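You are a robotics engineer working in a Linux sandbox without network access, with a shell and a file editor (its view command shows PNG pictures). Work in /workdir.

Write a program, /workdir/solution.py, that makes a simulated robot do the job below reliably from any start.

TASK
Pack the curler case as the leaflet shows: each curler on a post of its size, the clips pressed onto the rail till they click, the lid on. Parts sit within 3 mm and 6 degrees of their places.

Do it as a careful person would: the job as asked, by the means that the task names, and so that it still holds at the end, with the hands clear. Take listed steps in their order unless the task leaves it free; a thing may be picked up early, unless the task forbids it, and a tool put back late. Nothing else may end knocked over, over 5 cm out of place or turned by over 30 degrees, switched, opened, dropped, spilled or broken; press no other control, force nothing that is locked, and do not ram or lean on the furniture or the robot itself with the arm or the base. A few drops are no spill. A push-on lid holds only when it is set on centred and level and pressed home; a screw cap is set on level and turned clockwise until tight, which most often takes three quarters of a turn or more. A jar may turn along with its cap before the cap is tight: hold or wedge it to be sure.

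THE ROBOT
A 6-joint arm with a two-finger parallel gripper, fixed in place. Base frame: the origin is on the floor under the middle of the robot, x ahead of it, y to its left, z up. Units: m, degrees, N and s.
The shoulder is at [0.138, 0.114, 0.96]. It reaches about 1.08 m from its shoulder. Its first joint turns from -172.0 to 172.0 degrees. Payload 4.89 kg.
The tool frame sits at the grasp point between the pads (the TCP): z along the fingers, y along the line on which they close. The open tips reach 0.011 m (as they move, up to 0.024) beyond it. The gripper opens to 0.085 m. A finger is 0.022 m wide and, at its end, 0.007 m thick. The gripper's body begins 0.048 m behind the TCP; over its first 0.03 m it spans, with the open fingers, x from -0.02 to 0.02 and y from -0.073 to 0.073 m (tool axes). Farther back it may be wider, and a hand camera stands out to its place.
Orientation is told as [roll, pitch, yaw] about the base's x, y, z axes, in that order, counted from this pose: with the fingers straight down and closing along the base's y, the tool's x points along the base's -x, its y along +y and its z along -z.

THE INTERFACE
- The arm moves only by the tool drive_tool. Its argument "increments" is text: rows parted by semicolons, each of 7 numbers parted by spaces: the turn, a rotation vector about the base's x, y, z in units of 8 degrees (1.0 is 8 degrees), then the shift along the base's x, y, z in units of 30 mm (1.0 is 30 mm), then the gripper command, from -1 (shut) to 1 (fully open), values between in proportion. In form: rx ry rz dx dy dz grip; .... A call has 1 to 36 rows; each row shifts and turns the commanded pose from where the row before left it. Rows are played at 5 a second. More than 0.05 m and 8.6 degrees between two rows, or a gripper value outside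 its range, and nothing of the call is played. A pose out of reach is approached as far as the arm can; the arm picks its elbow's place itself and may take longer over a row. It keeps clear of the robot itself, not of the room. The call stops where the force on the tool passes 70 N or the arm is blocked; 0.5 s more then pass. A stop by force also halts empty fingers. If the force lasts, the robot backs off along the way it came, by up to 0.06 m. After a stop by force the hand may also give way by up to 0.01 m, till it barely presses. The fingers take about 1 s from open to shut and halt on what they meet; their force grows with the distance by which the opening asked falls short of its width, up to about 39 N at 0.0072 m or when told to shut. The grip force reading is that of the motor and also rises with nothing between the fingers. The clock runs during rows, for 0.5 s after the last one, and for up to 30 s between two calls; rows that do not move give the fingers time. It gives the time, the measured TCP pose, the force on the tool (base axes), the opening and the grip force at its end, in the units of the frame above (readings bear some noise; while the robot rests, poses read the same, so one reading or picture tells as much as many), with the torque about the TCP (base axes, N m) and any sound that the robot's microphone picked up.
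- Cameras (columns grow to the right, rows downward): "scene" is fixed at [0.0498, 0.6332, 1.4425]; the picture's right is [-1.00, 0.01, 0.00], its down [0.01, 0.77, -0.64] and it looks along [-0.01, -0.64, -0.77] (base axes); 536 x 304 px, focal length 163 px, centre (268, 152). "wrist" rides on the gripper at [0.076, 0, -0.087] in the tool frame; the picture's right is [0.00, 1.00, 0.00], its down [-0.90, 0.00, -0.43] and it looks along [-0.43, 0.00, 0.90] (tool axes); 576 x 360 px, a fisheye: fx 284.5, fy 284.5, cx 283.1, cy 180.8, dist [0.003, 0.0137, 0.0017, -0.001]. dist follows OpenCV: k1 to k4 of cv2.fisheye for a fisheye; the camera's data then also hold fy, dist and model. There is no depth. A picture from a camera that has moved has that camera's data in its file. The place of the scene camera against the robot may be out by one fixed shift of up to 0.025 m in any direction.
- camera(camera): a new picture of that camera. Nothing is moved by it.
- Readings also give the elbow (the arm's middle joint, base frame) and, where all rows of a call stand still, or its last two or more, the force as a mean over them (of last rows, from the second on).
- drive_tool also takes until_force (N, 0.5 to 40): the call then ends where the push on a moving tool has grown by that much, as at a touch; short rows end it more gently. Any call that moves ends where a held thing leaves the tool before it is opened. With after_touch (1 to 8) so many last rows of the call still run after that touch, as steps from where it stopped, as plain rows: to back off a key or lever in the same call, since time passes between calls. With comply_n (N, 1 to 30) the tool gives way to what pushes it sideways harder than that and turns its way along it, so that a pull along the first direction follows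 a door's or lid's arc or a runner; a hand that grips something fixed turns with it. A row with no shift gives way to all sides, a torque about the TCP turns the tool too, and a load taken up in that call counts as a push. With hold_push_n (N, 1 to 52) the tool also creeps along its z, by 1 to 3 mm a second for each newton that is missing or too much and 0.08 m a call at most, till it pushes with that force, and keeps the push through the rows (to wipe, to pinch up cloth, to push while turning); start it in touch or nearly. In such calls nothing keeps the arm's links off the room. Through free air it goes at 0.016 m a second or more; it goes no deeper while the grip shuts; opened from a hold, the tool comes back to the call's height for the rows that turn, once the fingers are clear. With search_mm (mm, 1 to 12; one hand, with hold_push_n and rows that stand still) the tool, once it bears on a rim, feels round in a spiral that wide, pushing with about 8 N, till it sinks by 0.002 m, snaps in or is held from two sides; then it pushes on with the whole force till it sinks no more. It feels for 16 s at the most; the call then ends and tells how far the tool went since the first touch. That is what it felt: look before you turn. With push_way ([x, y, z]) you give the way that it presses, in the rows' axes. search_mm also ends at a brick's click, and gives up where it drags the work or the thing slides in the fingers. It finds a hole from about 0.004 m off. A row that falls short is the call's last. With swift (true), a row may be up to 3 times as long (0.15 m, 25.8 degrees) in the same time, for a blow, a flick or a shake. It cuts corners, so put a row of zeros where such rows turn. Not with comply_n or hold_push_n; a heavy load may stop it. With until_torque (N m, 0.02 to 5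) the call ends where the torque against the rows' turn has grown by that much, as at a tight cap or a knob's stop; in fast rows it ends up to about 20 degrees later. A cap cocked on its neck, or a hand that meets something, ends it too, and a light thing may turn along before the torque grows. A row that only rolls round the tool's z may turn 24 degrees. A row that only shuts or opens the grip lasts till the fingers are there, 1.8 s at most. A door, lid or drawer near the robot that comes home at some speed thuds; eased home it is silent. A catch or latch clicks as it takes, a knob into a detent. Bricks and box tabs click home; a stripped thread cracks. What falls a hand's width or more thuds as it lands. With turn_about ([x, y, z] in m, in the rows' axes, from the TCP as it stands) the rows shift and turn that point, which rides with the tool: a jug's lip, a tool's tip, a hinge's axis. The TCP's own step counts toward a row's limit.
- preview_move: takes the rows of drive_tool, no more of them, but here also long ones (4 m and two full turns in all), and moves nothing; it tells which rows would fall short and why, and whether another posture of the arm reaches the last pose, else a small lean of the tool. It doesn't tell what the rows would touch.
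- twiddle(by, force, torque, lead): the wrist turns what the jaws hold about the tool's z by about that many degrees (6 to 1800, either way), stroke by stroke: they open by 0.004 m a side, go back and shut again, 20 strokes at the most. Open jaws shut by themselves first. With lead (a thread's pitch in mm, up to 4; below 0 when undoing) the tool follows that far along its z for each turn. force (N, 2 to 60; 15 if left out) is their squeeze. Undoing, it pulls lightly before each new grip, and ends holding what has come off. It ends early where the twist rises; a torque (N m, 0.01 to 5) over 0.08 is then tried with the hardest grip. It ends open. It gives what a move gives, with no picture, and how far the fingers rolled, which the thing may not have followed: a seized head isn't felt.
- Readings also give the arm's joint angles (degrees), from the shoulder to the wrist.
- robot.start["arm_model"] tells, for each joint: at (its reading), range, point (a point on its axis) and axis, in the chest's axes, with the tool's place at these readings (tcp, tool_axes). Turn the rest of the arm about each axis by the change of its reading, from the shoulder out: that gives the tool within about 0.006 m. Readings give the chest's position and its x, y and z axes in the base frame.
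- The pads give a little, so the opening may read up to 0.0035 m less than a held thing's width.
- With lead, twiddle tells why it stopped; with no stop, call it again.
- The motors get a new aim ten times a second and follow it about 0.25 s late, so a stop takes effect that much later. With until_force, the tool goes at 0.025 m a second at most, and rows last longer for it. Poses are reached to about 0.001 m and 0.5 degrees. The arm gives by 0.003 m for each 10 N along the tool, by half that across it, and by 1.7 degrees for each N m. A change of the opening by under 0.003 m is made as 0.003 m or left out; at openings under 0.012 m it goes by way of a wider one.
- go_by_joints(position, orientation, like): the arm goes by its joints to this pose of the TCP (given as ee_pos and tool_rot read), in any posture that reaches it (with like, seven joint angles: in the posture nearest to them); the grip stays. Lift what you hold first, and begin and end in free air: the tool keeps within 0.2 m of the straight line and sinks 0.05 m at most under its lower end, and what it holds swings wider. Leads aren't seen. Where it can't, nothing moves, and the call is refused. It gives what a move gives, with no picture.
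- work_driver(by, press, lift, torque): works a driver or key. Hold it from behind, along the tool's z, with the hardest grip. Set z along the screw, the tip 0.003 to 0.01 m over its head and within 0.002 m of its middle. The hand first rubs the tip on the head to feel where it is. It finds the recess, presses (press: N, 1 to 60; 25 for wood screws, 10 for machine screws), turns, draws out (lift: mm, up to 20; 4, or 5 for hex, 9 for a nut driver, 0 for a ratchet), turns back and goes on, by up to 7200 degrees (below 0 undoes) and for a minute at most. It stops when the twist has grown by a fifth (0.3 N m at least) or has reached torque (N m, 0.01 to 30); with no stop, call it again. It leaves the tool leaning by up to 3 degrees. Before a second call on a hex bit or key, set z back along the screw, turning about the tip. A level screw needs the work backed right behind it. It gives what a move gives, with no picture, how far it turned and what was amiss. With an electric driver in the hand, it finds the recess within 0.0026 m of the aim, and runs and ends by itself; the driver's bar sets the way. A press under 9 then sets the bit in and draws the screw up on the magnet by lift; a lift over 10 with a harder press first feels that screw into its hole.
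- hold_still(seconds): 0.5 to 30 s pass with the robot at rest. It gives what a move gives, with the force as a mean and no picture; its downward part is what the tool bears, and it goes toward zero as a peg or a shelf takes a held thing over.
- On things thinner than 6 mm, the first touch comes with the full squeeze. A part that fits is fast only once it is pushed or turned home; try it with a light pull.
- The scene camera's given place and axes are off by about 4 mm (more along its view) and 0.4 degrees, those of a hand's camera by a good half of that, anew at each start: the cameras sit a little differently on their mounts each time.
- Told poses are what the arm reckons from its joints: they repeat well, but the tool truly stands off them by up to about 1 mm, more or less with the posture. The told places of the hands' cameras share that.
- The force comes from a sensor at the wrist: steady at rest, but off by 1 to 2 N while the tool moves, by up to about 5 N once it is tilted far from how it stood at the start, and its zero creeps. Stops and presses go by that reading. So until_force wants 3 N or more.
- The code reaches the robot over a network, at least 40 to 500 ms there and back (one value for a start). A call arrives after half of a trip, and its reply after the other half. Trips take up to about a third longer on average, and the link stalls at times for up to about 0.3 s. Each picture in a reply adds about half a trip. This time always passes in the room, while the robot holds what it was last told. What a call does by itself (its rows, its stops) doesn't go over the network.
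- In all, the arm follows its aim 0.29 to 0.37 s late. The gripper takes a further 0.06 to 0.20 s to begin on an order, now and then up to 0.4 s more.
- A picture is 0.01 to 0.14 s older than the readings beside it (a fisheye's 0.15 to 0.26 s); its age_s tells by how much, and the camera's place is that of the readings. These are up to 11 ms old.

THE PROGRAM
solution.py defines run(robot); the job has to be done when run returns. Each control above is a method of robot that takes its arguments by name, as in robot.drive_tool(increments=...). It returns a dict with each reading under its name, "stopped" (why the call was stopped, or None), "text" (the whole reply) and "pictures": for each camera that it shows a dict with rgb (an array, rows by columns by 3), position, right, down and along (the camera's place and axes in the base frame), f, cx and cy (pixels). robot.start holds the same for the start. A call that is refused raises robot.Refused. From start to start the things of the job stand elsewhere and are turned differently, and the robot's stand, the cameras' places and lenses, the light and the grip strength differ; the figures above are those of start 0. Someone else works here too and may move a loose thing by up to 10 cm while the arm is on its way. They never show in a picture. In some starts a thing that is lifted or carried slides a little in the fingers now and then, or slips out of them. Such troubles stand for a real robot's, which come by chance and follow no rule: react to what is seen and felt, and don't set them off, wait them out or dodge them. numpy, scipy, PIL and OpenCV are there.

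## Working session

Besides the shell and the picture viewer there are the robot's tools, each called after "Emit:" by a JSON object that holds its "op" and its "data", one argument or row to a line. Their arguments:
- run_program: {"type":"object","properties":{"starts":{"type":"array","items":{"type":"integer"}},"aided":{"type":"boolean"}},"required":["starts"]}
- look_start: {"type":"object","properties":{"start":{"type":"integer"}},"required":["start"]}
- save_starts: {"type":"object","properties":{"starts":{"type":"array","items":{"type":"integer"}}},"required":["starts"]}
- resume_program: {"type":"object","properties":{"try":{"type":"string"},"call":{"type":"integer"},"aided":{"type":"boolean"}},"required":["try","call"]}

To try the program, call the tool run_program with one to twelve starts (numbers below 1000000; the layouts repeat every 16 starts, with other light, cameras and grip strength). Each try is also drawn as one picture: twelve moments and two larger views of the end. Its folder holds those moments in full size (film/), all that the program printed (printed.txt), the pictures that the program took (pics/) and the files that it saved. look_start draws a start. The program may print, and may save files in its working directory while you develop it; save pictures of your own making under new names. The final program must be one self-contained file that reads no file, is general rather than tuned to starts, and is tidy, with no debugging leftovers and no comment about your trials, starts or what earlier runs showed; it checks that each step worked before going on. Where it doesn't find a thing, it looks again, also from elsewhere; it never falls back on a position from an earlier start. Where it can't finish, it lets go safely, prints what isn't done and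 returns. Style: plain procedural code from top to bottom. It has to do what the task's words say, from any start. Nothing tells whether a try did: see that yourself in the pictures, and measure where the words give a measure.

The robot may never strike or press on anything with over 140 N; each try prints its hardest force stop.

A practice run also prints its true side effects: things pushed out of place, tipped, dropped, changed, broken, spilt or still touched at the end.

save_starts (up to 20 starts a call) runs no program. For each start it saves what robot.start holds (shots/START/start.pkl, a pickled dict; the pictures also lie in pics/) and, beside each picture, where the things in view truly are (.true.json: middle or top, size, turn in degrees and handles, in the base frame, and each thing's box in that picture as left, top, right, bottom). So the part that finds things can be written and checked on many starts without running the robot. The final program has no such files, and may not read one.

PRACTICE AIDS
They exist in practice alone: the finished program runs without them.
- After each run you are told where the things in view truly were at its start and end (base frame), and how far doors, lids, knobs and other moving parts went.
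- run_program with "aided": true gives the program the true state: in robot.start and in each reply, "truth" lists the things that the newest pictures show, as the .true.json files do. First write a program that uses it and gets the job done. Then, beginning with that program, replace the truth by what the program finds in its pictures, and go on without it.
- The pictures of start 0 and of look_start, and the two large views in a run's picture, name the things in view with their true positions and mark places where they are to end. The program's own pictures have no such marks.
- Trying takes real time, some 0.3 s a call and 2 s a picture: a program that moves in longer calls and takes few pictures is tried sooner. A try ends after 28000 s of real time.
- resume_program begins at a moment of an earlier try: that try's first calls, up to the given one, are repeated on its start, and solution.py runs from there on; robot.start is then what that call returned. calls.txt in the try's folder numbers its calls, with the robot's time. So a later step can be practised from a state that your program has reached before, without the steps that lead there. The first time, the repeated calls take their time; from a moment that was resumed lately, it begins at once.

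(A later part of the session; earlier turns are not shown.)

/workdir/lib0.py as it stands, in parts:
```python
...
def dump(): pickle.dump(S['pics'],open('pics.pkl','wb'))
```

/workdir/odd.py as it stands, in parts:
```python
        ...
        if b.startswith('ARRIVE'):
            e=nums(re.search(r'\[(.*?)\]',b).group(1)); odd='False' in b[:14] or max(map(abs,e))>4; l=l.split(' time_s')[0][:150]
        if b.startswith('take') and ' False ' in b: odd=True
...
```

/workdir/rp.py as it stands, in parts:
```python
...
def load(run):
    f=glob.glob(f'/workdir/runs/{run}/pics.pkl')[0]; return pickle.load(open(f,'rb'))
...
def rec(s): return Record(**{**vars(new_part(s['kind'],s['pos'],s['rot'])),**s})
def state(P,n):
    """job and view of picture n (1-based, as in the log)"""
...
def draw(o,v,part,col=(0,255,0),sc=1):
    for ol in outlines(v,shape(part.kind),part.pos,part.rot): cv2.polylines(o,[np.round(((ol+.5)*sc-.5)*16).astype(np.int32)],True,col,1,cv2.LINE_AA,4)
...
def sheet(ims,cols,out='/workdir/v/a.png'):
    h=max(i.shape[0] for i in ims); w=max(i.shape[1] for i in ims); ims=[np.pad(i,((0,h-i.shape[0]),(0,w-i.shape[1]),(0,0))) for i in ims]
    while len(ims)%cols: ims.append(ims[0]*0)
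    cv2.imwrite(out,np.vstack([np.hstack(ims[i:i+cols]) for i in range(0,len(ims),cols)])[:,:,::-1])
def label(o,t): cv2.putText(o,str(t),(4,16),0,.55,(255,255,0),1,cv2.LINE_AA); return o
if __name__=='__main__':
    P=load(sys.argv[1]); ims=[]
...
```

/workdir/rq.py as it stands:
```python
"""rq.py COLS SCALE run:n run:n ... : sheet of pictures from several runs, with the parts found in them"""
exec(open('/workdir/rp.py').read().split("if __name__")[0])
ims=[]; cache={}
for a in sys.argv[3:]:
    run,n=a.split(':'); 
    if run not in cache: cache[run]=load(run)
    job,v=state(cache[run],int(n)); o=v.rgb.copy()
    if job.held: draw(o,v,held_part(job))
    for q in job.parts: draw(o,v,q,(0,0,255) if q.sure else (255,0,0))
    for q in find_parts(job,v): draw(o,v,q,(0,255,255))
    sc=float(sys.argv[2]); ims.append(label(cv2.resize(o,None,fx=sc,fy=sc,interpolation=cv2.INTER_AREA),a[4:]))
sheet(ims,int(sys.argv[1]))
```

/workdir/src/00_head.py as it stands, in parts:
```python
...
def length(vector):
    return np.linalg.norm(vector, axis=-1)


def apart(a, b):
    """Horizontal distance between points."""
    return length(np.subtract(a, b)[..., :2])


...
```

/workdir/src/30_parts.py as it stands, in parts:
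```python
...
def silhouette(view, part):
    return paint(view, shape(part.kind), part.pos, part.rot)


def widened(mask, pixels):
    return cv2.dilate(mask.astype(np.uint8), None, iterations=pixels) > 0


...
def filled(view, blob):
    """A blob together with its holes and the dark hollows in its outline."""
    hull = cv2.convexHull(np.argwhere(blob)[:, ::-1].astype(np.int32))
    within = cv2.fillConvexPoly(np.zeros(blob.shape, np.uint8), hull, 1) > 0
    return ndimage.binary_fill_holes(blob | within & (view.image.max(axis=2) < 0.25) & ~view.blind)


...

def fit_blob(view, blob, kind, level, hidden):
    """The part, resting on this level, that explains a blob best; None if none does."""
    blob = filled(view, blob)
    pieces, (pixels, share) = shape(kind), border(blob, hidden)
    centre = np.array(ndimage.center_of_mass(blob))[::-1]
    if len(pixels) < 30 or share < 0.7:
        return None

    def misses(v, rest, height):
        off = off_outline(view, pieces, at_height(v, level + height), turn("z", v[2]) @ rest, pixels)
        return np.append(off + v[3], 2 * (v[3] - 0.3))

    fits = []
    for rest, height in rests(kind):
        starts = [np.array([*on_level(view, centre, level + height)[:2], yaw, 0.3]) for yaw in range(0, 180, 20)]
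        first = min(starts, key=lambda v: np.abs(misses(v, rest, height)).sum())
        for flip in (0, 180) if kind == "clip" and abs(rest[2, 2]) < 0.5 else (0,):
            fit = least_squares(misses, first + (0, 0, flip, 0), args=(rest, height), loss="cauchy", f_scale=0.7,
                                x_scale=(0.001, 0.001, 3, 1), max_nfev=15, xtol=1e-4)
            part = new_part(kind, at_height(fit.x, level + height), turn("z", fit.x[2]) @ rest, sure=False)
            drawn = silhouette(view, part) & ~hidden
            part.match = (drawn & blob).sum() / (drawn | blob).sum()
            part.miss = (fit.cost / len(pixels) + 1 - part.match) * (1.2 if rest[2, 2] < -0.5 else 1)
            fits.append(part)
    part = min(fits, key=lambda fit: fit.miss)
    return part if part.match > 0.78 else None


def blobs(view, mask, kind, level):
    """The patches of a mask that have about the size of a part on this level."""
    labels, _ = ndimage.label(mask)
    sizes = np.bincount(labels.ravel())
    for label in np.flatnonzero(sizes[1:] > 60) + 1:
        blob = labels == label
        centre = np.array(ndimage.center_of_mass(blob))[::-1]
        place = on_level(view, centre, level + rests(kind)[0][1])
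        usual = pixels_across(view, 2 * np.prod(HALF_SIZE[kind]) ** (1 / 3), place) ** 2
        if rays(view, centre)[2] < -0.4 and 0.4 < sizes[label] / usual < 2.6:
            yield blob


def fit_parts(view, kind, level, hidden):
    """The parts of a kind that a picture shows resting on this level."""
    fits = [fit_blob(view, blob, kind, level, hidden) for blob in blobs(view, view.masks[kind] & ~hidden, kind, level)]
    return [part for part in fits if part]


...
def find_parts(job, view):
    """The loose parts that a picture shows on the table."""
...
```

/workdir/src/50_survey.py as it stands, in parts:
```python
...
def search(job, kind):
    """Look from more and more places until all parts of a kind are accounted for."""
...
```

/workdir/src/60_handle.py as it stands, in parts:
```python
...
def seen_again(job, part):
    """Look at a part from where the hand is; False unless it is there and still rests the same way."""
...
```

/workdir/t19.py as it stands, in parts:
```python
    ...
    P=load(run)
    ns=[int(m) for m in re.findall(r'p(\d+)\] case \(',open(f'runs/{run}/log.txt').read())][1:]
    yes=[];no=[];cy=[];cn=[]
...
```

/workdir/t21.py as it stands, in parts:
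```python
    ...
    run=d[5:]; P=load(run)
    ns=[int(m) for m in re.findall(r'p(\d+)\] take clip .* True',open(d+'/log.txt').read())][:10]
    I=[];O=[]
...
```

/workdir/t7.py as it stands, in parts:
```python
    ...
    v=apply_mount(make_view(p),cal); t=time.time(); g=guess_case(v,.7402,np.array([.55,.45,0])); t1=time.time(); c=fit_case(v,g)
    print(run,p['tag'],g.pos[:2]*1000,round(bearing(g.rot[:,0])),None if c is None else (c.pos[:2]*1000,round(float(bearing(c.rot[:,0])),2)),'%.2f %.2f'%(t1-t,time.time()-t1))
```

```bash
cd /workdir && cat > t22.py <<'EOF'
exec(open('/workdir/rp.py').read().split("if __name__")[0])
np.set_printoptions(linewidth=200, precision=2, suppress=True)
for run in sys.argv[1:]:
    P=load(run); log=open(f'runs/{run}/log.txt').read().splitlines()
    import re
    takes={int(re.search(r'p(\d+)\]',l).group(1)):l for l in log if '] take' in l}
    t0=time.time(); stats=[]
    for n in range(8,len(P)):
        if P[n-1]['held'] or not P[n-1]['case']: continue
        job,v=state(P,n)
        nxt=[rec(s) for s in P[n]['parts']]
        if n in takes and ' True ' in takes[n]:
            kind=takes[n].split()[takes[n].split().index('take')+1]
            pos=np.array([float(x) for x in re.search(r'True \[(.*?)\]',takes[n]).group(1).split()])/1000
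            z=np.array([float(x) for x in re.findall(r'\[(.*?)\]',takes[n])[-1].split()])
            part=min([p for p in job.parts if p.kind==kind],key=lambda p:apart(p.pos,pos))
            ok=seen_again(job,part)
            d=(part.pos-pos)*1000
            stats.append((kind,length(d)))
            if not ok or length(d)>0.8 or z@part.rot[:,2]<0.995: print(run,n,kind,ok,d,z,part.rot[:,2])
        else:
            f=find_parts(job,v)
            for q in nxt:
                if length(q.seen_from-v.pos)<1e-4:
                    m=[p for p in f if p.kind==q.kind and apart(p.pos,q.pos)<0.02]
                    if not m: print(run,n,'missed',q.kind,q.pos*1000,'%.2f'%q.distance)
                    elif np.abs(np.abs(m[0].rot[2])-np.abs(q.rot[2])).max()>.5 and (q.kind=='clip' or abs(abs(m[0].rot[2,2])-abs(q.rot[2,2]))>.5): print(run,n,'rest differs',q.kind,q.pos*1000,'%.2f'%q.distance,q.rot[2],m[0].rot[2])
            for p in f:
                if not any(q.kind==p.kind and apart(p.pos,q.pos)<0.02 for q in nxt+job.parts): print(run,n,'extra',p.kind,p.pos*1000,'%.2f %.2f'%(length(p.pos-v.pos),p.match))
    print(run,'takes',len(stats),'max %.2f'%max(s[1] for s in stats),'time %.0f'%(time.time()-t0),flush=True)
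EOF
(python3 t22.py 014_start1 014_start2 014_start4 014_start6 014_start7 014_start8 > v/r1.txt 2>&1 &  python3 t22.py 014_start9 014_start10 014_start12 014_start13 014_start14 014_start15 > v/r2.txt 2>&1; wait); cat v/r1.txt v/r2.txt | cut -c1-170 | head -150
```

```text
014_start1 9 extra small [ 453.07 -859.8   752.43] 0.59 0.81
014_start1 11 missed clip [ 401.83 -376.39  747.43] 0.45
014_start1 73 extra clip [ 506.61 -320.07  757.43] 0.30 0.81
014_start1 79 clip False [ 0.18  0.05 -0.  ] [0. 0. 1.] [0. 0. 1.]
014_start1 82 missed clip [ 506.14 -322.24  757.43] 0.30
014_start1 84 missed clip [ 506.18 -322.66  757.43] 0.30
014_start1 takes 27 max 0.38 time 22
014_start2 8 rest differs clip [404.45 889.41 747.99] 0.42 [0. 1. 0.] [-1.  0.  0.]
014_start2 8 missed clip [372.89 951.07 747.99] 0.46
014_start2 51 clip True [-0.67 -0.63 -0.  ] [0. 0. 1.] [0. 0. 1.]
014_start2 56 clip True [-0.84 -0.82 -0.  ] [0. 0. 1.] [0. 0. 1.]
014_start2 70 clip True [ 0.19 -0.9  -0.  ] [0. 0. 1.] [0. 0. 1.]
014_start2 82 clip False [-1.23 -0.08 -0.  ] [ 0.87 -0.5   0.  ] [ 0.87 -0.5   0.  ]
014_start2 84 clip True [-0.78 -0.43 -0.  ] [0. 0. 1.] [0. 0. 1.]
014_start2 takes 30 max 1.23 time 18
014_start4 9 rest differs clip [378.17 827.15 748.52] 0.51 [0. 1. 0.] [-1.  0.  0.]
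014_start4 9 missed clip [390.72 956.37 748.52] 0.60
014_start4 9 extra clip [347.09 549.42 758.52] 0.38 0.82
014_start4 11 rest differs clip [378.18 826.28 748.52] 0.39 [0. 1. 0.] [-1.  0.  0.]
014_start4 12 missed clip [373.66 502.85 748.52] 0.66
014_start4 12 extra small [763.96 150.87 753.52] 0.66 0.79
014_start4 13 rest differs clip [373.85 501.29 748.52] 0.42 [0. 1. 0.] [-1.  0.  0.]
014_start4 13 rest differs clip [347.24 554.83 748.52] 0.44 [0. 1. 0.] [ 0.  0. -1.]
014_start4 42 medium True [ 0.  0. -0.] [ 0.03 -1.    0.  ] [-0.03  1.   -0.  ]
014_start4 44 medium False [-0. -0. -0.] [0. 0. 1.] [ 0.  0. -1.]
014_start4 48 medium False [ 0. -0. -0.] [0. 0. 1.] [ 0.  0. -1.]
014_start4 52 medium False [ 0. -0. -0.] [0. 0. 1.] [ 0.  0. -1.]
014_start4 55 extra small [363.74 213.6  753.52] 0.43 0.84
014_start4 56 medium False [ 0.  0. -0.] [0. 0. 1.] [ 0.  0. -1.]
014_start4 60 medium False [-0. -0. -0.] [0. 0. 1.] [ 0.  0. -1.]
014_start4 64 medium False [-0.  0. -0.] [0. 0. 1.] [ 0.  0. -1.]
014_start4 67 extra small [363.24 213.58 753.52] 0.43 0.83
014_start4 68 medium False [ 0. -0. -0.] [0. 0. 1.] [ 0.  0. -1.]
014_start4 72 medium False [ 0.  0. -0.] [0. 0. 1.] [ 0.  0. -1.]
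014_start4 76 medium False [-0. -0. -0.] [0. 0. 1.] [ 0.  0. -1.]
014_start4 79 extra small [363.76 212.95 753.52] 0.43 0.84
014_start4 80 medium False [ 0.  0. -0.] [0. 0. 1.] [ 0.  0. -1.]
014_start4 83 extra small [363.08 213.17 753.52] 0.43 0.85
014_start4 84 medium False [-0. -0. -0.] [0. 0. 1.] [ 0.  0. -1.]
014_start4 87 extra small [363.43 212.89 753.52] 0.43 0.83
014_start4 88 medium False [ 0. -0. -0.] [0. 0. 1.] [ 0.  0. -1.]
014_start4 91 extra small [364.03 213.25 753.52] 0.43 0.85
014_start4 92 medium False [ 0. -0. -0.] [0. 0. 1.] [ 0.  0. -1.]
014_start4 96 medium False [ 0. -0. -0.] [0. 0. 1.] [ 0.  0. -1.]
014_start4 100 medium False [ 0. -0. -0.] [0. 0. 1.] [ 0.  0. -1.]
014_start4 103 extra small [363.26 213.65 753.52] 0.43 0.85
014_start4 104 medium False [ 0. -0. -0.] [0. 0. 1.] [ 0.  0. -1.]
014_start4 110 medium False [ 0. -0. -0.] [0. 0. 1.] [ 0.  0. -1.]
014_start4 114 medium False [ 0. -0. -0.] [0. 0. 1.] [ 0.  0. -1.]
014_start4 118 medium False [-0.  0. -0.] [0. 0. 1.] [ 0.  0. -1.]
014_start4 122 medium False [-0.  0. -0.] [0. 0. 1.] [ 0.  0. -1.]
014_start4 126 medium False [-0. -0. -0.] [0. 0. 1.] [ 0.  0. -1.]
014_start4 129 medium False [ 0. -0. -0.] [0. 0. 1.] [ 0.  0. -1.]
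014_start4 133 medium False [ 0. -0. -0.] [0. 0. 1.] [ 0.  0. -1.]
014_start4 137 medium False [-0. -0. -0.] [0. 0. 1.] [ 0.  0. -1.]
014_start4 141 medium False [ 0. -0. -0.] [0. 0. 1.] [ 0.  0. -1.]
014_start4 144 extra small [363.98 212.9  753.52] 0.43 0.84
014_start4 145 medium False [-0.  0. -0.] [0. 0. 1.] [ 0.  0. -1.]
014_start4 148 extra small [363.53 213.35 753.52] 0.43 0.82
014_start4 149 medium False [-0. -0. -0.] [0. 0. 1.] [ 0.  0. -1.]
014_start4 takes 37 max 0.00 time 39
014_start6 9 missed clip [448.57 862.59 748.53] 0.55
014_start6 10 rest differs clip [469.01 544.63 748.53] 0.42 [0. 1. 0.] [-1.  0.  0.]
014_start6 10 rest differs clip [559.05 817.56 748.53] 0.47 [0. 1. 0.] [-1.  0.  0.]
014_start6 10 extra small [854.1  304.46 753.53] 0.73 0.79
014_start6 takes 28 max 0.73 time 18
014_start7 11 rest differs clip [558.72 869.83 749.09] 0.42 [0. 1. 0.] [-1.  0.  0.]
014_start7 16 missed small [801.5  422.61 770.59] 0.36
014_start7 47 small False [0. 0. 0.] [0. 0. 1.] [0. 0. 1.]
014_start7 59 clip True [0.58 0.16 5.5 ] [-0.86 -0.51  0.  ] [0. 0. 1.]
014_start7 64 clip False [-1.43  0.3   0.  ] [0.94 0.35 0.  ] [0.94 0.34 0.  ]
014_start7 takes 29 max 5.53 time 22
014_start8 8 missed clip [444.82 772.13 748.85] 0.59
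014_start8 9 rest differs clip [444.91 770.61 748.85] 0.49 [0. 1. 0.] [-1.  0.  0.]
014_start8 51 clip False [0.04 0.   0.  ] [-0.01  1.    0.  ] [0. 1. 0.]
014_start8 55 clip True [-0.5  -0.92  0.  ] [0. 0. 1.] [0. 0. 1.]
014_start8 62 clip True [-1.63 -0.76  0.  ] [0. 0. 1.] [0. 0. 1.]
014_start8 68 rest differs clip [411.63 353.85 753.35] 0.30 [-1.  0.  0.] [0. 0. 1.]
014_start8 85 clip True [-1.35  0.01  0.  ] [0. 0. 1.] [0. 0. 1.]
014_start8 88 clip True [-0.08 -0.93  0.  ] [0. 0. 1.] [0. 0. 1.]
014_start8 takes 29 max 1.80 time 23
014_start9 9 rest differs clip [559.9  551.57 753.03] 0.42 [-1.  0.  0.] [0. 1. 0.]
014_start9 78 rest differs clip [660.29 360.93 758.53] 0.32 [0. 0. 1.] [0. 1. 0.]
014_start9 79 clip False [ 0.02  0.09 -0.  ] [ 0.32 -0.95  0.  ] [ 0.3  -0.95  0.  ]
014_start9 takes 16 max 0.54 time 51
014_start10 9 rest differs clip [492.13 855.44 749.29] 0.46 [0. 1. 0.] [-1.  0.  0.]
014_start10 9 rest differs clip [569.55 850.55 749.29] 0.46 [0. 1. 0.] [-1.  0.  0.]
014_start10 10 rest differs clip [492.1  855.33 749.29] 0.43 [0. 1. 0.] [-1.  0.  0.]
014_start10 10 rest differs clip [569.29 850.49 749.29] 0.43 [0. 1. 0.] [-1.  0.  0.]
014_start10 49 clip True [-0.51 -1.19  0.  ] [0. 0. 1.] [0. 0. 1.]
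014_start10 54 clip True [ 0.08 -1.28  0.  ] [0. 0. 1.] [0. 0. 1.]
014_start10 75 clip True [ 0.12 -1.13  0.  ] [0. 0. 1.] [0. 0. 1.]
014_start10 takes 29 max 1.29 time 16
014_start12 9 extra small [697.37 166.92 752.8 ] 0.63 0.79
014_start12 77 clip False [-0.48 -1.44 -0.  ] [0.12 0.99 0.  ] [0.1 1.  0. ]
014_start12 takes 28 max 1.51 time 21
014_start13 18 extra small [600.14  76.63 753.57] 0.44 0.85
014_start13 21 extra small [600.21  76.73 753.57] 0.44 0.85
014_start13 24 extra small [600.35  76.62 753.57] 0.44 0.85
014_start13 27 extra small [599.87  76.6  753.57] 0.44 0.86
014_start13 34 medium True [ 0. -0.  0.] [ 1.   -0.08  0.  ] [-1.    0.08 -0.  ]
014_start13 36 medium True [-0. -0.  0.] [0.86 0.51 0.  ] [-0.86 -0.51 -0.  ]
014_start13 42 extra small [600.14  77.12 753.57] 0.44 0.85
014_start13 67 clip True [-0.96 -0.    0.  ] [0. 0. 1.] [0. 0. 1.]
014_start13 81 clip True [ 0.06 -1.34  0.  ] [0. 0. 1.] [0. 0. 1.]
014_start13 88 clip False [ 0.07 -0.99  0.  ] [0. 0. 1.] [-0. -0.  1.]
014_start13 takes 32 max 1.34 time 16
014_start14 8 missed clip [413.43 818.05 749.01] 0.50
014_start14 9 missed clip [410.15 452.11 749.01] 0.38
014_start14 46 rest differs clip [413.94 818.07 749.01] 0.45 [0. 1. 0.] [-1.  0.  0.]
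014_start14 54 small True [0. 0. 0.] [0.6 0.8 0. ] [-0.6 -0.8 -0. ]
014_start14 56 small False [ 0. -0.  0.] [0. 0. 1.] [ 0.  0. -1.]
014_start14 60 small False [-0.  0.  0.] [0. 0. 1.] [ 0.  0. -1.]
014_start14 64 small False [0. 0. 0.] [0. 0. 1.] [ 0.  0. -1.]
014_start14 68 small False [0. 0. 0.] [0. 0. 1.] [ 0.  0. -1.]
014_start14 72 small False [ 0. -0.  0.] [0. 0. 1.] [ 0.  0. -1.]
014_start14 76 small False [-0. -0.  0.] [0. 0. 1.] [ 0.  0. -1.]
014_start14 80 small False [-0. -0.  0.] [0. 0. 1.] [ 0.  0. -1.]
014_start14 84 small False [0. 0. 0.] [0. 0. 1.] [ 0.  0. -1.]
014_start14 88 small False [0. 0. 0.] [0. 0. 1.] [ 0.  0. -1.]
014_start14 92 small False [-0. -0.  0.] [0. 0. 1.] [ 0.  0. -1.]
014_start14 96 small False [0. 0. 0.] [0. 0. 1.] [ 0.  0. -1.]
014_start14 100 small False [ 0. -0.  0.] [0. 0. 1.] [ 0.  0. -1.]
014_start14 104 small False [-0.  0.  0.] [0. 0. 1.] [ 0.  0. -1.]
014_start14 108 small False [-0.  0.  0.] [0. 0. 1.] [ 0.  0. -1.]
014_start14 112 small False [-0.  0.  0.] [0. 0. 1.] [ 0.  0. -1.]
014_start14 116 small False [-0. -0.  0.] [0. 0. 1.] [ 0.  0. -1.]
014_start14 120 small False [ 0. -0.  0.] [0. 0. 1.] [ 0.  0. -1.]
014_start14 124 small False [-0.  0.  0.] [0. 0. 1.] [ 0.  0. -1.]
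014_start14 128 small False [-0. -0.  0.] [0. 0. 1.] [ 0.  0. -1.]
014_start14 132 small False [0. 0. 0.] [0. 0. 1.] [ 0.  0. -1.]
014_start14 136 small False [ 0. -0.  0.] [0. 0. 1.] [ 0.  0. -1.]
014_start14 140 small False [-0.  0.  0.] [0. 0. 1.] [ 0.  0. -1.]
014_start14 144 small False [-0.  0.  0.] [0. 0. 1.] [ 0.  0. -1.]
014_start14 148 small False [-0.  0.  0.] [0. 0. 1.] [ 0.  0. -1.]
014_start14 152 small False [ 0. -0.  0.] [0. 0. 1.] [ 0.  0. -1.]
014_start14 156 small False [-0. -0.  0.] [0. 0. 1.] [ 0.  0. -1.]
014_start14 160 small False [ 0. -0.  0.] [0. 0. 1.] [ 0.  0. -1.]
014_start14 164 small False [0. 0. 0.] [0. 0. 1.] [ 0.  0. -1.]
014_start14 168 small False [-0.  0.  0.] [0. 0. 1.] [ 0.  0. -1.]
014_start14 takes 42 max 0.00 time 43
014_start15 9 missed clip [604.25 640.18 748.61] 0.74
014_start15 9 extra small [878.04 -94.63 753.61] 0.67 0.83
014_start15 10 rest differs clip [603.18 638.52 748.61] 0.49 [0. 1. 0.] [0. 0. 1.]
014_start15 13 extra small [ 690.94 -290.17  753.61] 0.60 0.83
014_start15 13 extra small [877.99 -96.34 753.61] 0.62 0.84
014_start15 79 clip True [-1.05  0.91  0.  ] [0. 0. 1.] [0. 0. 1.]
014_start15 takes 27 max 1.39 time 25
```

```bash
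cd /workdir && python3 rq.py 3 1 014_start1:79 014_start2:82 014_start7:47 014_start13:18 014_start4:55 014_start13:34 014_start13:36 014_start13:88 014_start1:82 && ls runs/014_start13 && grep -n "take medium\|LOST\|set down" runs/014_start13/log.txt | head -12 | cut -c1-160
```

```text
calls.txt
film
film.png
log.txt
pics
pics.pkl
printed.txt
solution.py
31:[213.3 p22] take medium pack lean 0 skew 0 w 0.034 cost 1.36 True [480.489 452.481 770.066] [0. 0. 1.]
36:[250.1 p25] take medium pack lean 0 skew 0 w 0.034 cost 1.46 True [481.885 299.583 770.066] [0. 0. 1.]
42:[287.8 p28] take medium pack lean 0 skew 0 w 0.034 cost 1.60 True [711.758  92.943 770.066] [0. 0. 1.]
45:[298.2 p28] LOST medium 0.0 [0.712 0.093 0.92 ]
47:[312.4 p31] take medium pack lean -15 skew 0 w 0.034 cost 2.08 True [837.979 235.737 770.066] [0. 0. 1.]
52:[352.0 p34] take medium move lean -10 skew 0 w 0.034 cost 2.59 True [852.85   83.133 757.066] [ 0.997 -0.079  0.   ]
54:[360.5 p34] set down [ 0.574 -0.023  0.   ] 210 -10 cost 3.21
56:[383.6 p36] take medium tip lean 45 skew 0 w 0.034 cost 2.09 True [574.298 -22.186 757.066] [0.859 0.512 0.   ]
57:[402.0 p38] take medium tip lean 45 skew 0 w 0.034 cost 4.97 True [574.94  -21.527 757.066] [0.865 0.501 0.   ]
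59:[410.1 p38] set down [ 0.574 -0.023  0.   ] 30 -45 cost 1.61
61:[429.1 p40] take medium pack lean 0 skew 0 w 0.034 cost 1.22 True [574.454 -21.973 770.066] [0. 0. 1.]
88:[629.1 p55] set down [0.434 0.607 0.   ] 300 60 cost 2.78
```

View /workdir/v/a.png

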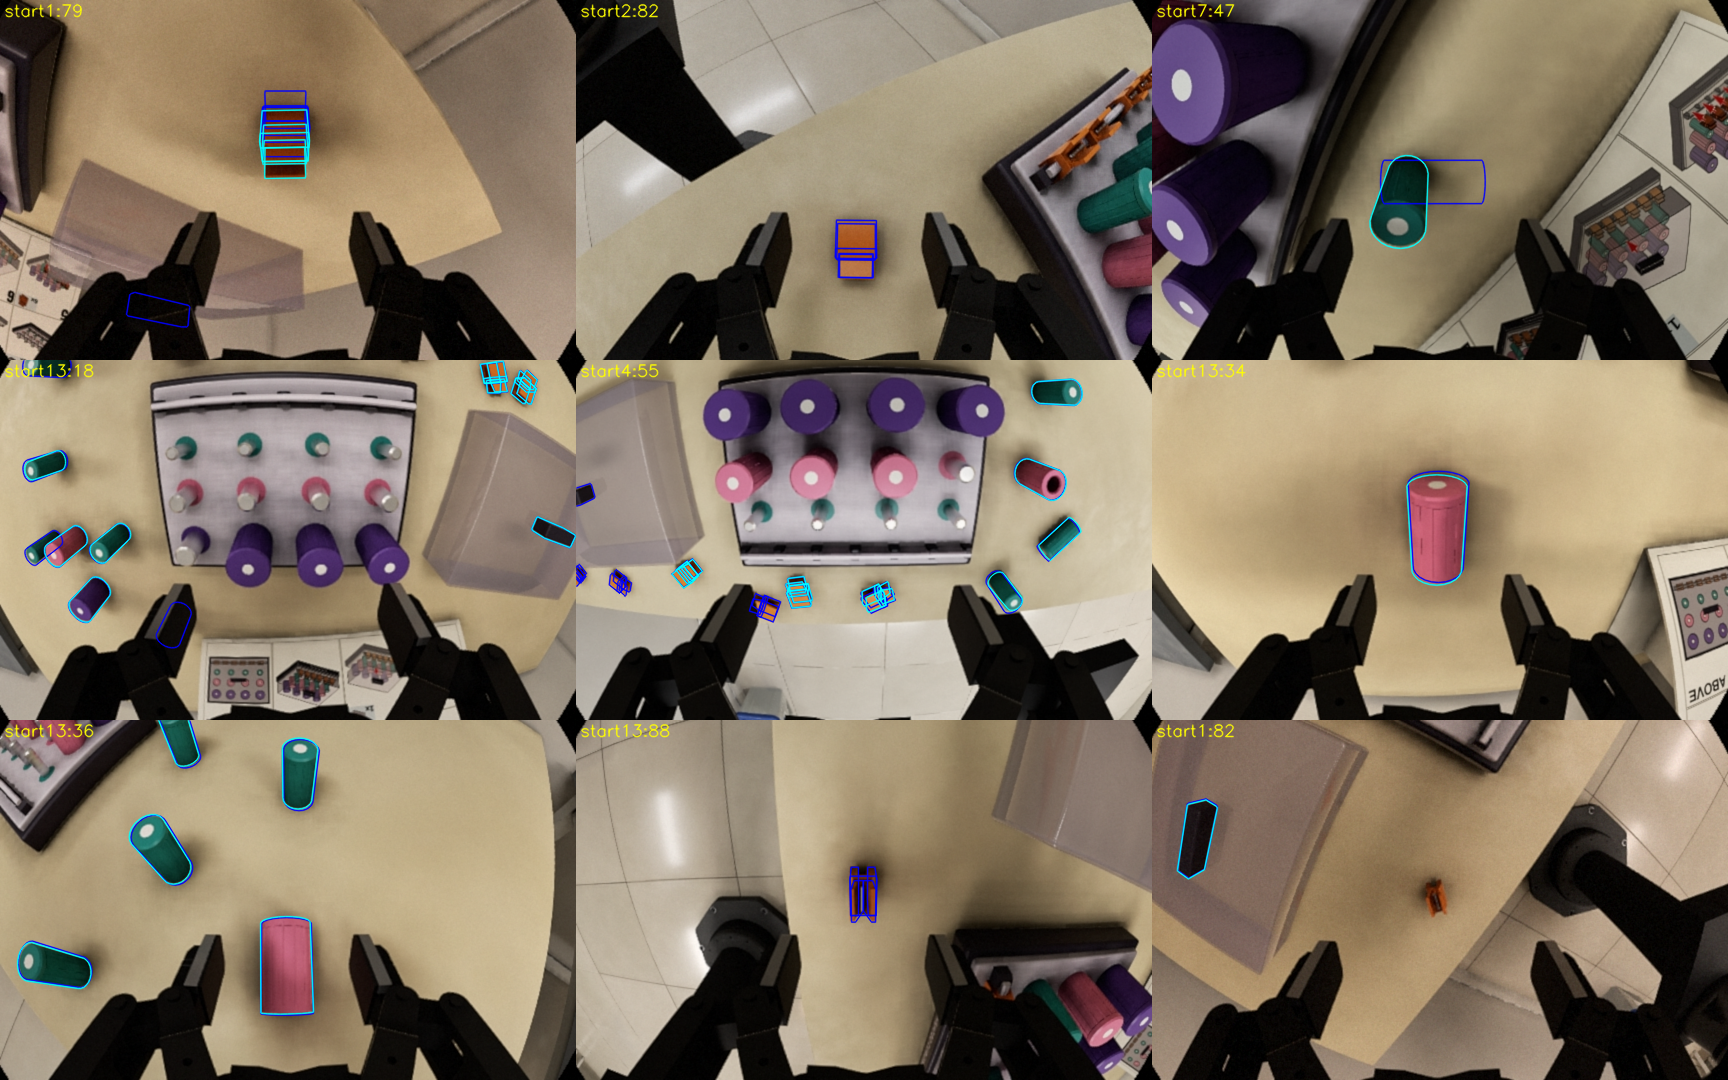

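```bash
cd /workdir && cat > t23.py <<'EOF'
exec(open('/workdir/rp.py').read().split("if __name__")[0])
np.set_printoptions(linewidth=200, precision=2, suppress=True)
ims=[]
for a in sys.argv[1:]:
    run,n=a.split(':'); P=load(run); n=int(n); job,v=state(P,n)
    hue,sat,val=cv2.split(cv2.cvtColor(v.image,cv2.COLOR_RGB2HSV))
    m=v.masks['clip']; lab,k=ndimage.label(widened(m,3)); 
    cs=ndimage.center_of_mass(m,lab,range(1,k+1)); sz=ndimage.sum(m,lab,range(1,k+1))
    i=np.argmin([np.hypot(c[0]-210,c[1]-283)+1000*(s<100) for c,s in zip(cs,sz)]); r,c=map(int,cs[i])
    box=(slice(max(r-45,0),r+45),slice(c-45,c+45)); sc=3
    up=lambda x: cv2.resize(x[box],None,fx=sc,fy=sc,interpolation=cv2.INTER_NEAREST)
    o=cv2.resize(v.rgb,None,fx=sc,fy=sc,interpolation=cv2.INTER_CUBIC)
    blob=m&(lab==i+1)
    l2,k2=ndimage.label(blob); print(a,'pieces',np.bincount(l2.ravel())[1:],'table sat %.2f'%np.median(sat[box]))
    big=l2==np.bincount(l2.ravel())[1:].argmax()+1
    fb=filled(v,big)
    import re
    src=open('/workdir/src/30_parts.py').read(); s=src[src.index('def fit_blob'):src.index('def blobs')].replace('def fit_blob','def fit_all').replace("    part = min(fits, key=lambda fit: fit.miss)\n    return part if part.match > 0.78 else None","    return fits"); exec(s)
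    fits=fit_all(v,big,'clip',job.table,v.blind) or []
    for f in fits: print('   ',f.rot[2],'match %.2f miss %.2f'%(f.match,f.miss))
    if fits: draw(o,v,min(fits,key=lambda f:f.miss),(0,255,255),sc)
    o=o[box[0].start*sc:box[0].stop*sc,box[1].start*sc:box[1].stop*sc]
    ims+=[label(o.copy(),a[4:]),up(np.dstack([m*255,fb*255,fb*0]).astype(np.uint8)),up(cv2.applyColorMap((sat*255).astype(np.uint8),cv2.COLORMAP_JET)[:,:,::-1].copy())]
sheet(ims,6)
EOF
python3 t23.py 014_start2:82 014_start13:88 014_start1:82 014_start7:64 014_start8:51 014_start12:77 014_start9:79 014_start8:62
```

```text
014_start2:82 pieces [1782] table sat 0.31
    [0. 0. 1.] match 0.69 miss 1.02
    [0. 1. 0.] match 0.70 miss 0.88
    [0. 1. 0.] match 0.66 miss 0.99
    [-1.  0.  0.] match 0.49 miss 1.04
    [-1.  0.  0.] match 0.48 miss 1.05
    [ 0.  0. -1.] match 0.66 miss 1.21
014_start13:88 pieces [1037] table sat 0.25
    [0. 0. 1.] match 0.74 miss 0.68
    [0. 1. 0.] match 0.40 miss 1.53
    [0. 1. 0.] match 0.40 miss 1.42
    [-1.  0.  0.] match 0.69 miss 0.65
    [-1.  0.  0.] match 0.61 miss 0.78
    [ 0.  0. -1.] match 0.71 miss 0.83
014_start1:82 pieces [479] table sat 0.26
    [0. 0. 1.] match 0.73 miss 0.59
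    [0. 1. 0.] match 0.44 miss 1.07
    [0. 1. 0.] match 0.44 miss 1.08
    [-1.  0.  0.] match 0.64 miss 0.70
    [-1.  0.  0.] match 0.70 miss 0.50
    [ 0.  0. -1.] match 0.72 miss 0.71
014_start7:64 pieces [ 41 602] table sat 0.24
    [0. 0. 1.] match 0.11 miss 1.42
    [0. 1. 0.] match 0.23 miss 1.23
    [0. 1. 0.] match 0.24 miss 1.37
    [-1.  0.  0.] match 0.14 miss 1.43
    [-1.  0.  0.] match 0.26 miss 1.47
    [ 0.  0. -1.] match 0.10 miss 1.49
014_start8:51 pieces [2330] table sat 0.33
    [0. 0. 1.] match 0.72 miss 0.83
    [0. 1. 0.] match 0.87 miss 0.51
    [0. 1. 0.] match 0.94 miss 0.17
    [-1.  0.  0.] match 0.85 miss 0.43
    [-1.  0.  0.] match 0.84 miss 0.56
    [ 0.  0. -1.] match 0.76 miss 0.93
014_start12:77 pieces [1530   22    3] table sat 0.22
    [0. 0. 1.] match 0.49 miss 1.21
    [0. 1. 0.] match 0.47 miss 1.17
    [0. 1. 0.] match 0.44 miss 1.24
    [-1.  0.  0.] match 0.46 miss 1.17
    [-1.  0.  0.] match 0.49 miss 1.14
    [ 0.  0. -1.] match 0.42 miss 1.46
014_start9:79 pieces [2233] table sat 0.33
    [0. 0. 1.] match 0.68 miss 0.85
    [0. 1. 0.] match 0.97 miss 0.12
    [0. 1. 0.] match 0.88 miss 0.46
    [-1.  0.  0.] match 0.85 miss 0.57
    [-1.  0.  0.] match 0.84 miss 0.42
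    [ 0.  0. -1.] match 0.76 miss 0.90
014_start8:62 pieces [1241] table sat 0.35
    [0. 0. 1.] match 0.89 miss 0.30
    [0. 1. 0.] match 0.59 miss 0.82
    [0. 1. 0.] match 0.59 miss 0.70
    [-1.  0.  0.] match 0.72 miss 0.51
    [-1.  0.  0.] match 0.76 miss 0.46
    [ 0.  0. -1.] match 0.82 miss 0.44
```

View /workdir/v/a.png

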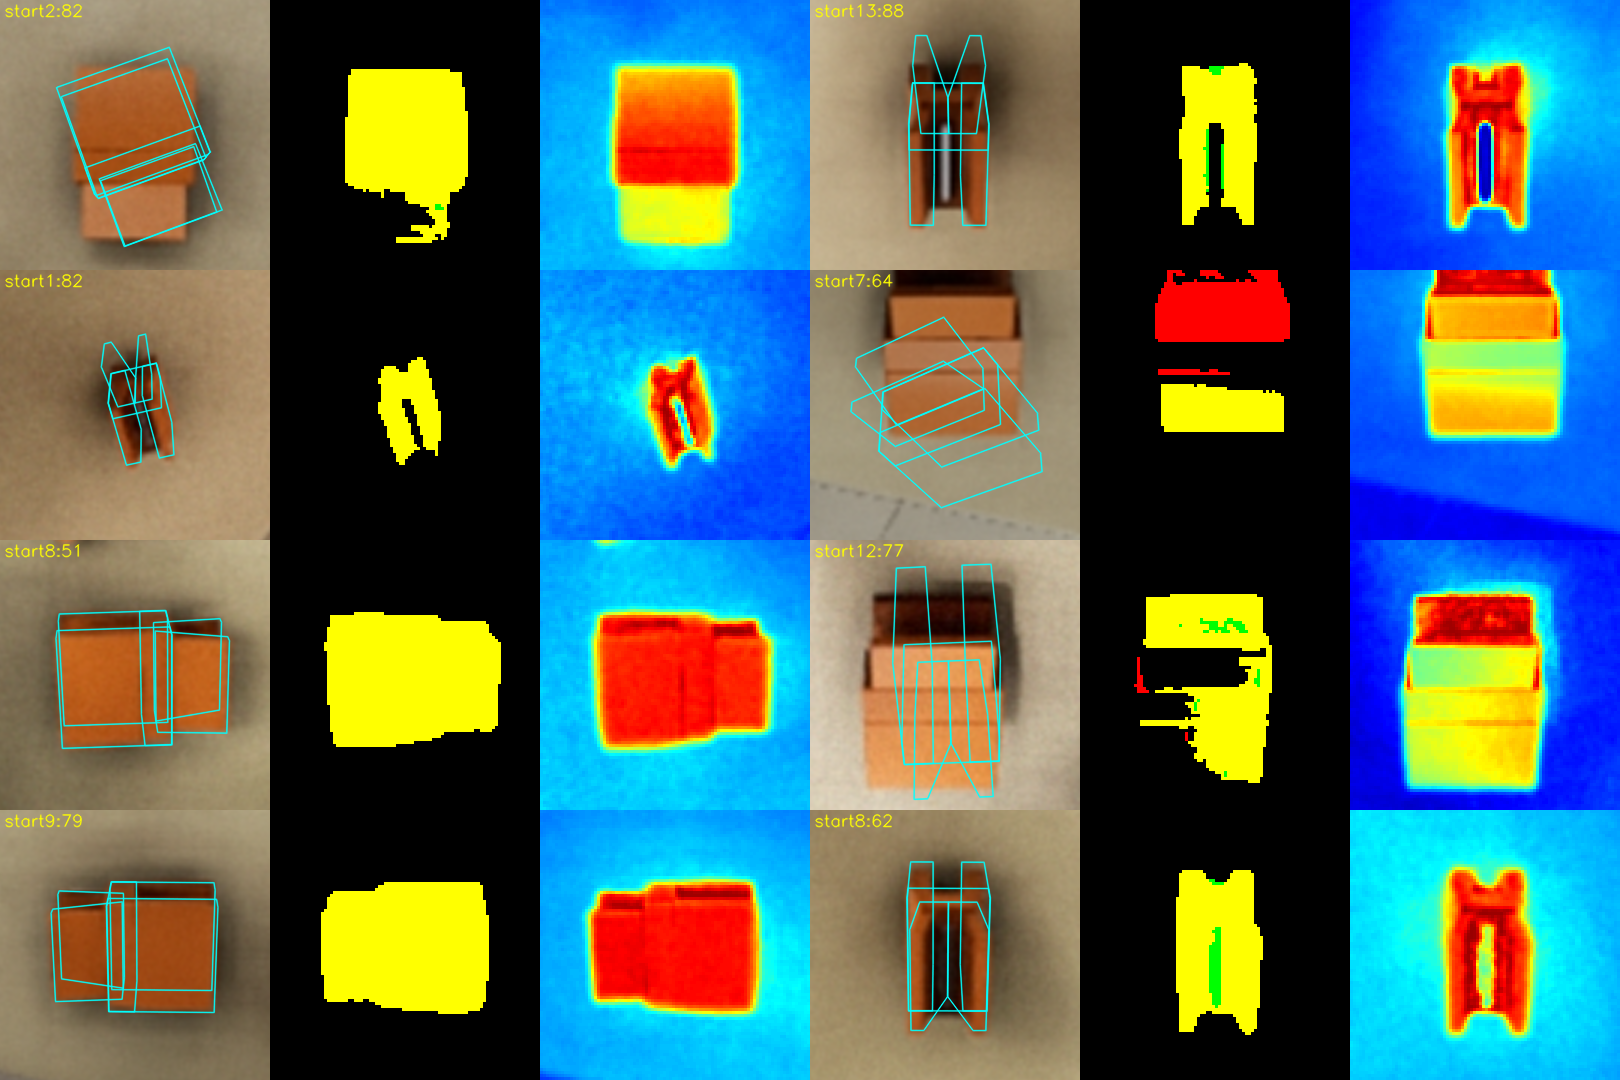

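```bash
cd /workdir && grep -n "COLOURS" src_v1/*.py | head -3; cat > t24.py <<'EOF'
exec(open('/workdir/rp.py').read().split("if __name__")[0])
import re
IN,OUT=[],[]
for d in sorted(glob.glob('runs/014*'))+sorted(glob.glob('runs/011*')):
    run=d.split('/')[1]; P=load(run); log=open(f'runs/{run}/log.txt').read().splitlines()
    takes={int(re.search(r'p(\d+)\]',l).group(1)):l for l in log if '] take clip' in l and ' True ' in l}
    for n in takes:
        if 'parts' not in P[n-1]: continue
        job,v=state(P,n)
        cand=[rec(s) for s in P[n]['parts'] if s['kind']=='clip' and length(np.array(s.get('seen_from',[9,9,9]))-v.pos)<1e-3]
        # the taken part is gone from the next state: refit with a mid threshold
        hue,sat,val=cv2.split(cv2.cvtColor(v.image,cv2.COLOR_RGB2HSV))
        v.masks['clip']=((hue-6)%360<30)&(sat>0.47)&(sat*val>.05)
        pos=np.array([float(x) for x in re.search(r'True \[(.*?)\]',takes[n]).group(1).split()])/1000
        f=[p for p in fit_parts(v,'clip',job.table,v.blind) if apart(p.pos,pos)<.004 and p.match>.86]
        if not f: print(run,n,'none'); continue
        s=silhouette(v,f[0]); i=ndimage.binary_erosion(s,iterations=2)&(val>.2); o=widened(s,14)&~widened(s,3)&~widened(v.blind,3)&(val>.12)
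        for p in job.parts:
            if apart(p.pos,pos)>.02: o&=~widened(silhouette(v,p),5)
        IN.append(v.image[i]); OUT.append(v.image[o])
pickle.dump((IN,OUT),open('v/col.pkl','wb')); print(len(IN))
EOF
python3 t24.py | tail -30; cat > t25.py <<'EOF'
import pickle,numpy as np,cv2
IN,OUT=pickle.load(open('v/col.pkl','rb'))
def H(L):
    x=np.concatenate(L); hs=cv2.cvtColor(x[None],cv2.COLOR_RGB2HSV)[0]
    return np.histogram2d(hs[:,1],hs[:,0],bins=(100,120),range=((0,1),(0,60)))[0]
a,b=H(IN),H(OUT); f=lambda h: (np.log1p(h)/np.log1p(h.max())*255).astype(np.uint8)
im=cv2.resize(np.dstack([f(a)*0,f(b),f(a)]),None,fx=7,fy=7,interpolation=cv2.INTER_NEAREST)
for h in range(0,60,5): cv2.line(im,(h*14,0),(h*14,700),(90,90,90)); cv2.putText(im,str(h),(h*14,12),0,.4,(255,255,255))
for s in range(0,100,10): cv2.line(im,(0,s*7),(840,s*7),(90,90,90)); cv2.putText(im,str(s),(0,s*7+12),0,.4,(255,255,255))
cv2.imwrite('v/a.png',im)
EOF
python3 t25.py
```

```text
src_v1/00_head.py:42:COLOURS = {"large": (245, 295, 0.27), "medium": (322, 364, 0.22), "small": (145, 200, 0.25), "clip": (6, 36, 0.5)}
src_v1/10_pictures.py:22:             for kind, (low, high, least) in COLOURS.items()}
014_start1 60 none
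014_start1 76 none
014_start1 87 none
014_start15 79 none
014_start7 85 none
011_start3 59 none
011_start5 59 none
011_start5 64 none
011_start5 85 none
189
```

View /workdir/v/a.png

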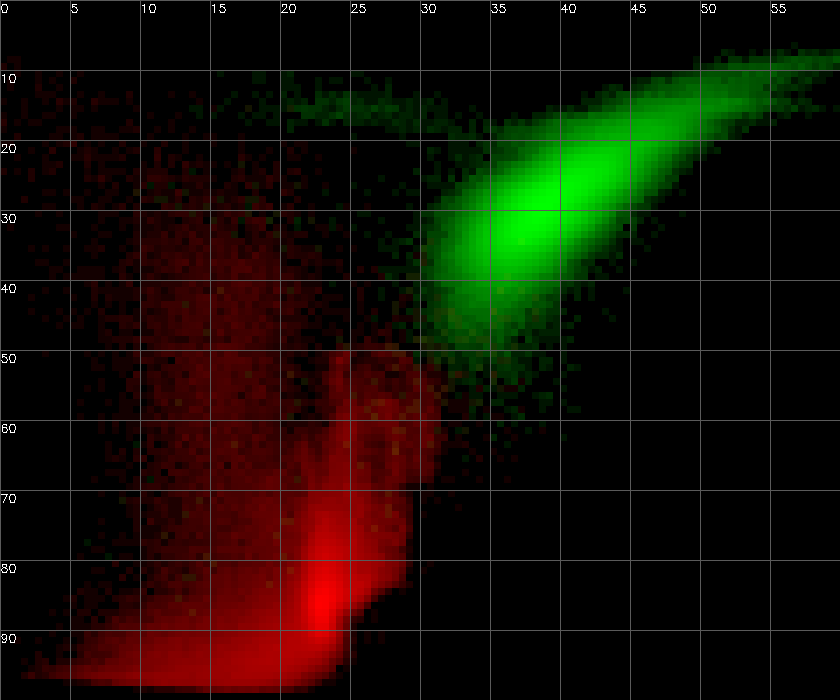

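```bash
cd /workdir && cat > t25.py <<'EOF'
import pickle,numpy as np,cv2
IN,OUT=pickle.load(open('v/col.pkl','rb'))
def H(L):
    x=np.concatenate(L); hs=cv2.cvtColor(x[None],cv2.COLOR_RGB2HSV)[0]; hs=hs[(hs[:,0]<37)]
    return np.histogram2d(hs[:,1],hs[:,2],bins=(100,120),range=((0,1),(0,1.8)))[0]
a,b=H(IN),H(OUT); f=lambda h: (np.log1p(h)/np.log1p(h.max())*255).astype(np.uint8)
im=cv2.resize(np.dstack([f(a)*0,f(b),f(a)]),None,fx=7,fy=7,interpolation=cv2.INTER_NEAREST)
for h in range(0,18,2): cv2.line(im,(int(h/18*840),0),(int(h/18*840),700),(90,90,90)); cv2.putText(im,str(h/10),(int(h/18*840),12),0,.4,(255,255,255))
for s in range(0,100,10): cv2.line(im,(0,s*7),(840,s*7),(90,90,90)); cv2.putText(im,str(s),(0,s*7+12),0,.4,(255,255,255))
cv2.imwrite('v/a.png',im)
EOF
python3 t25.py
```

```text
(no output)
```

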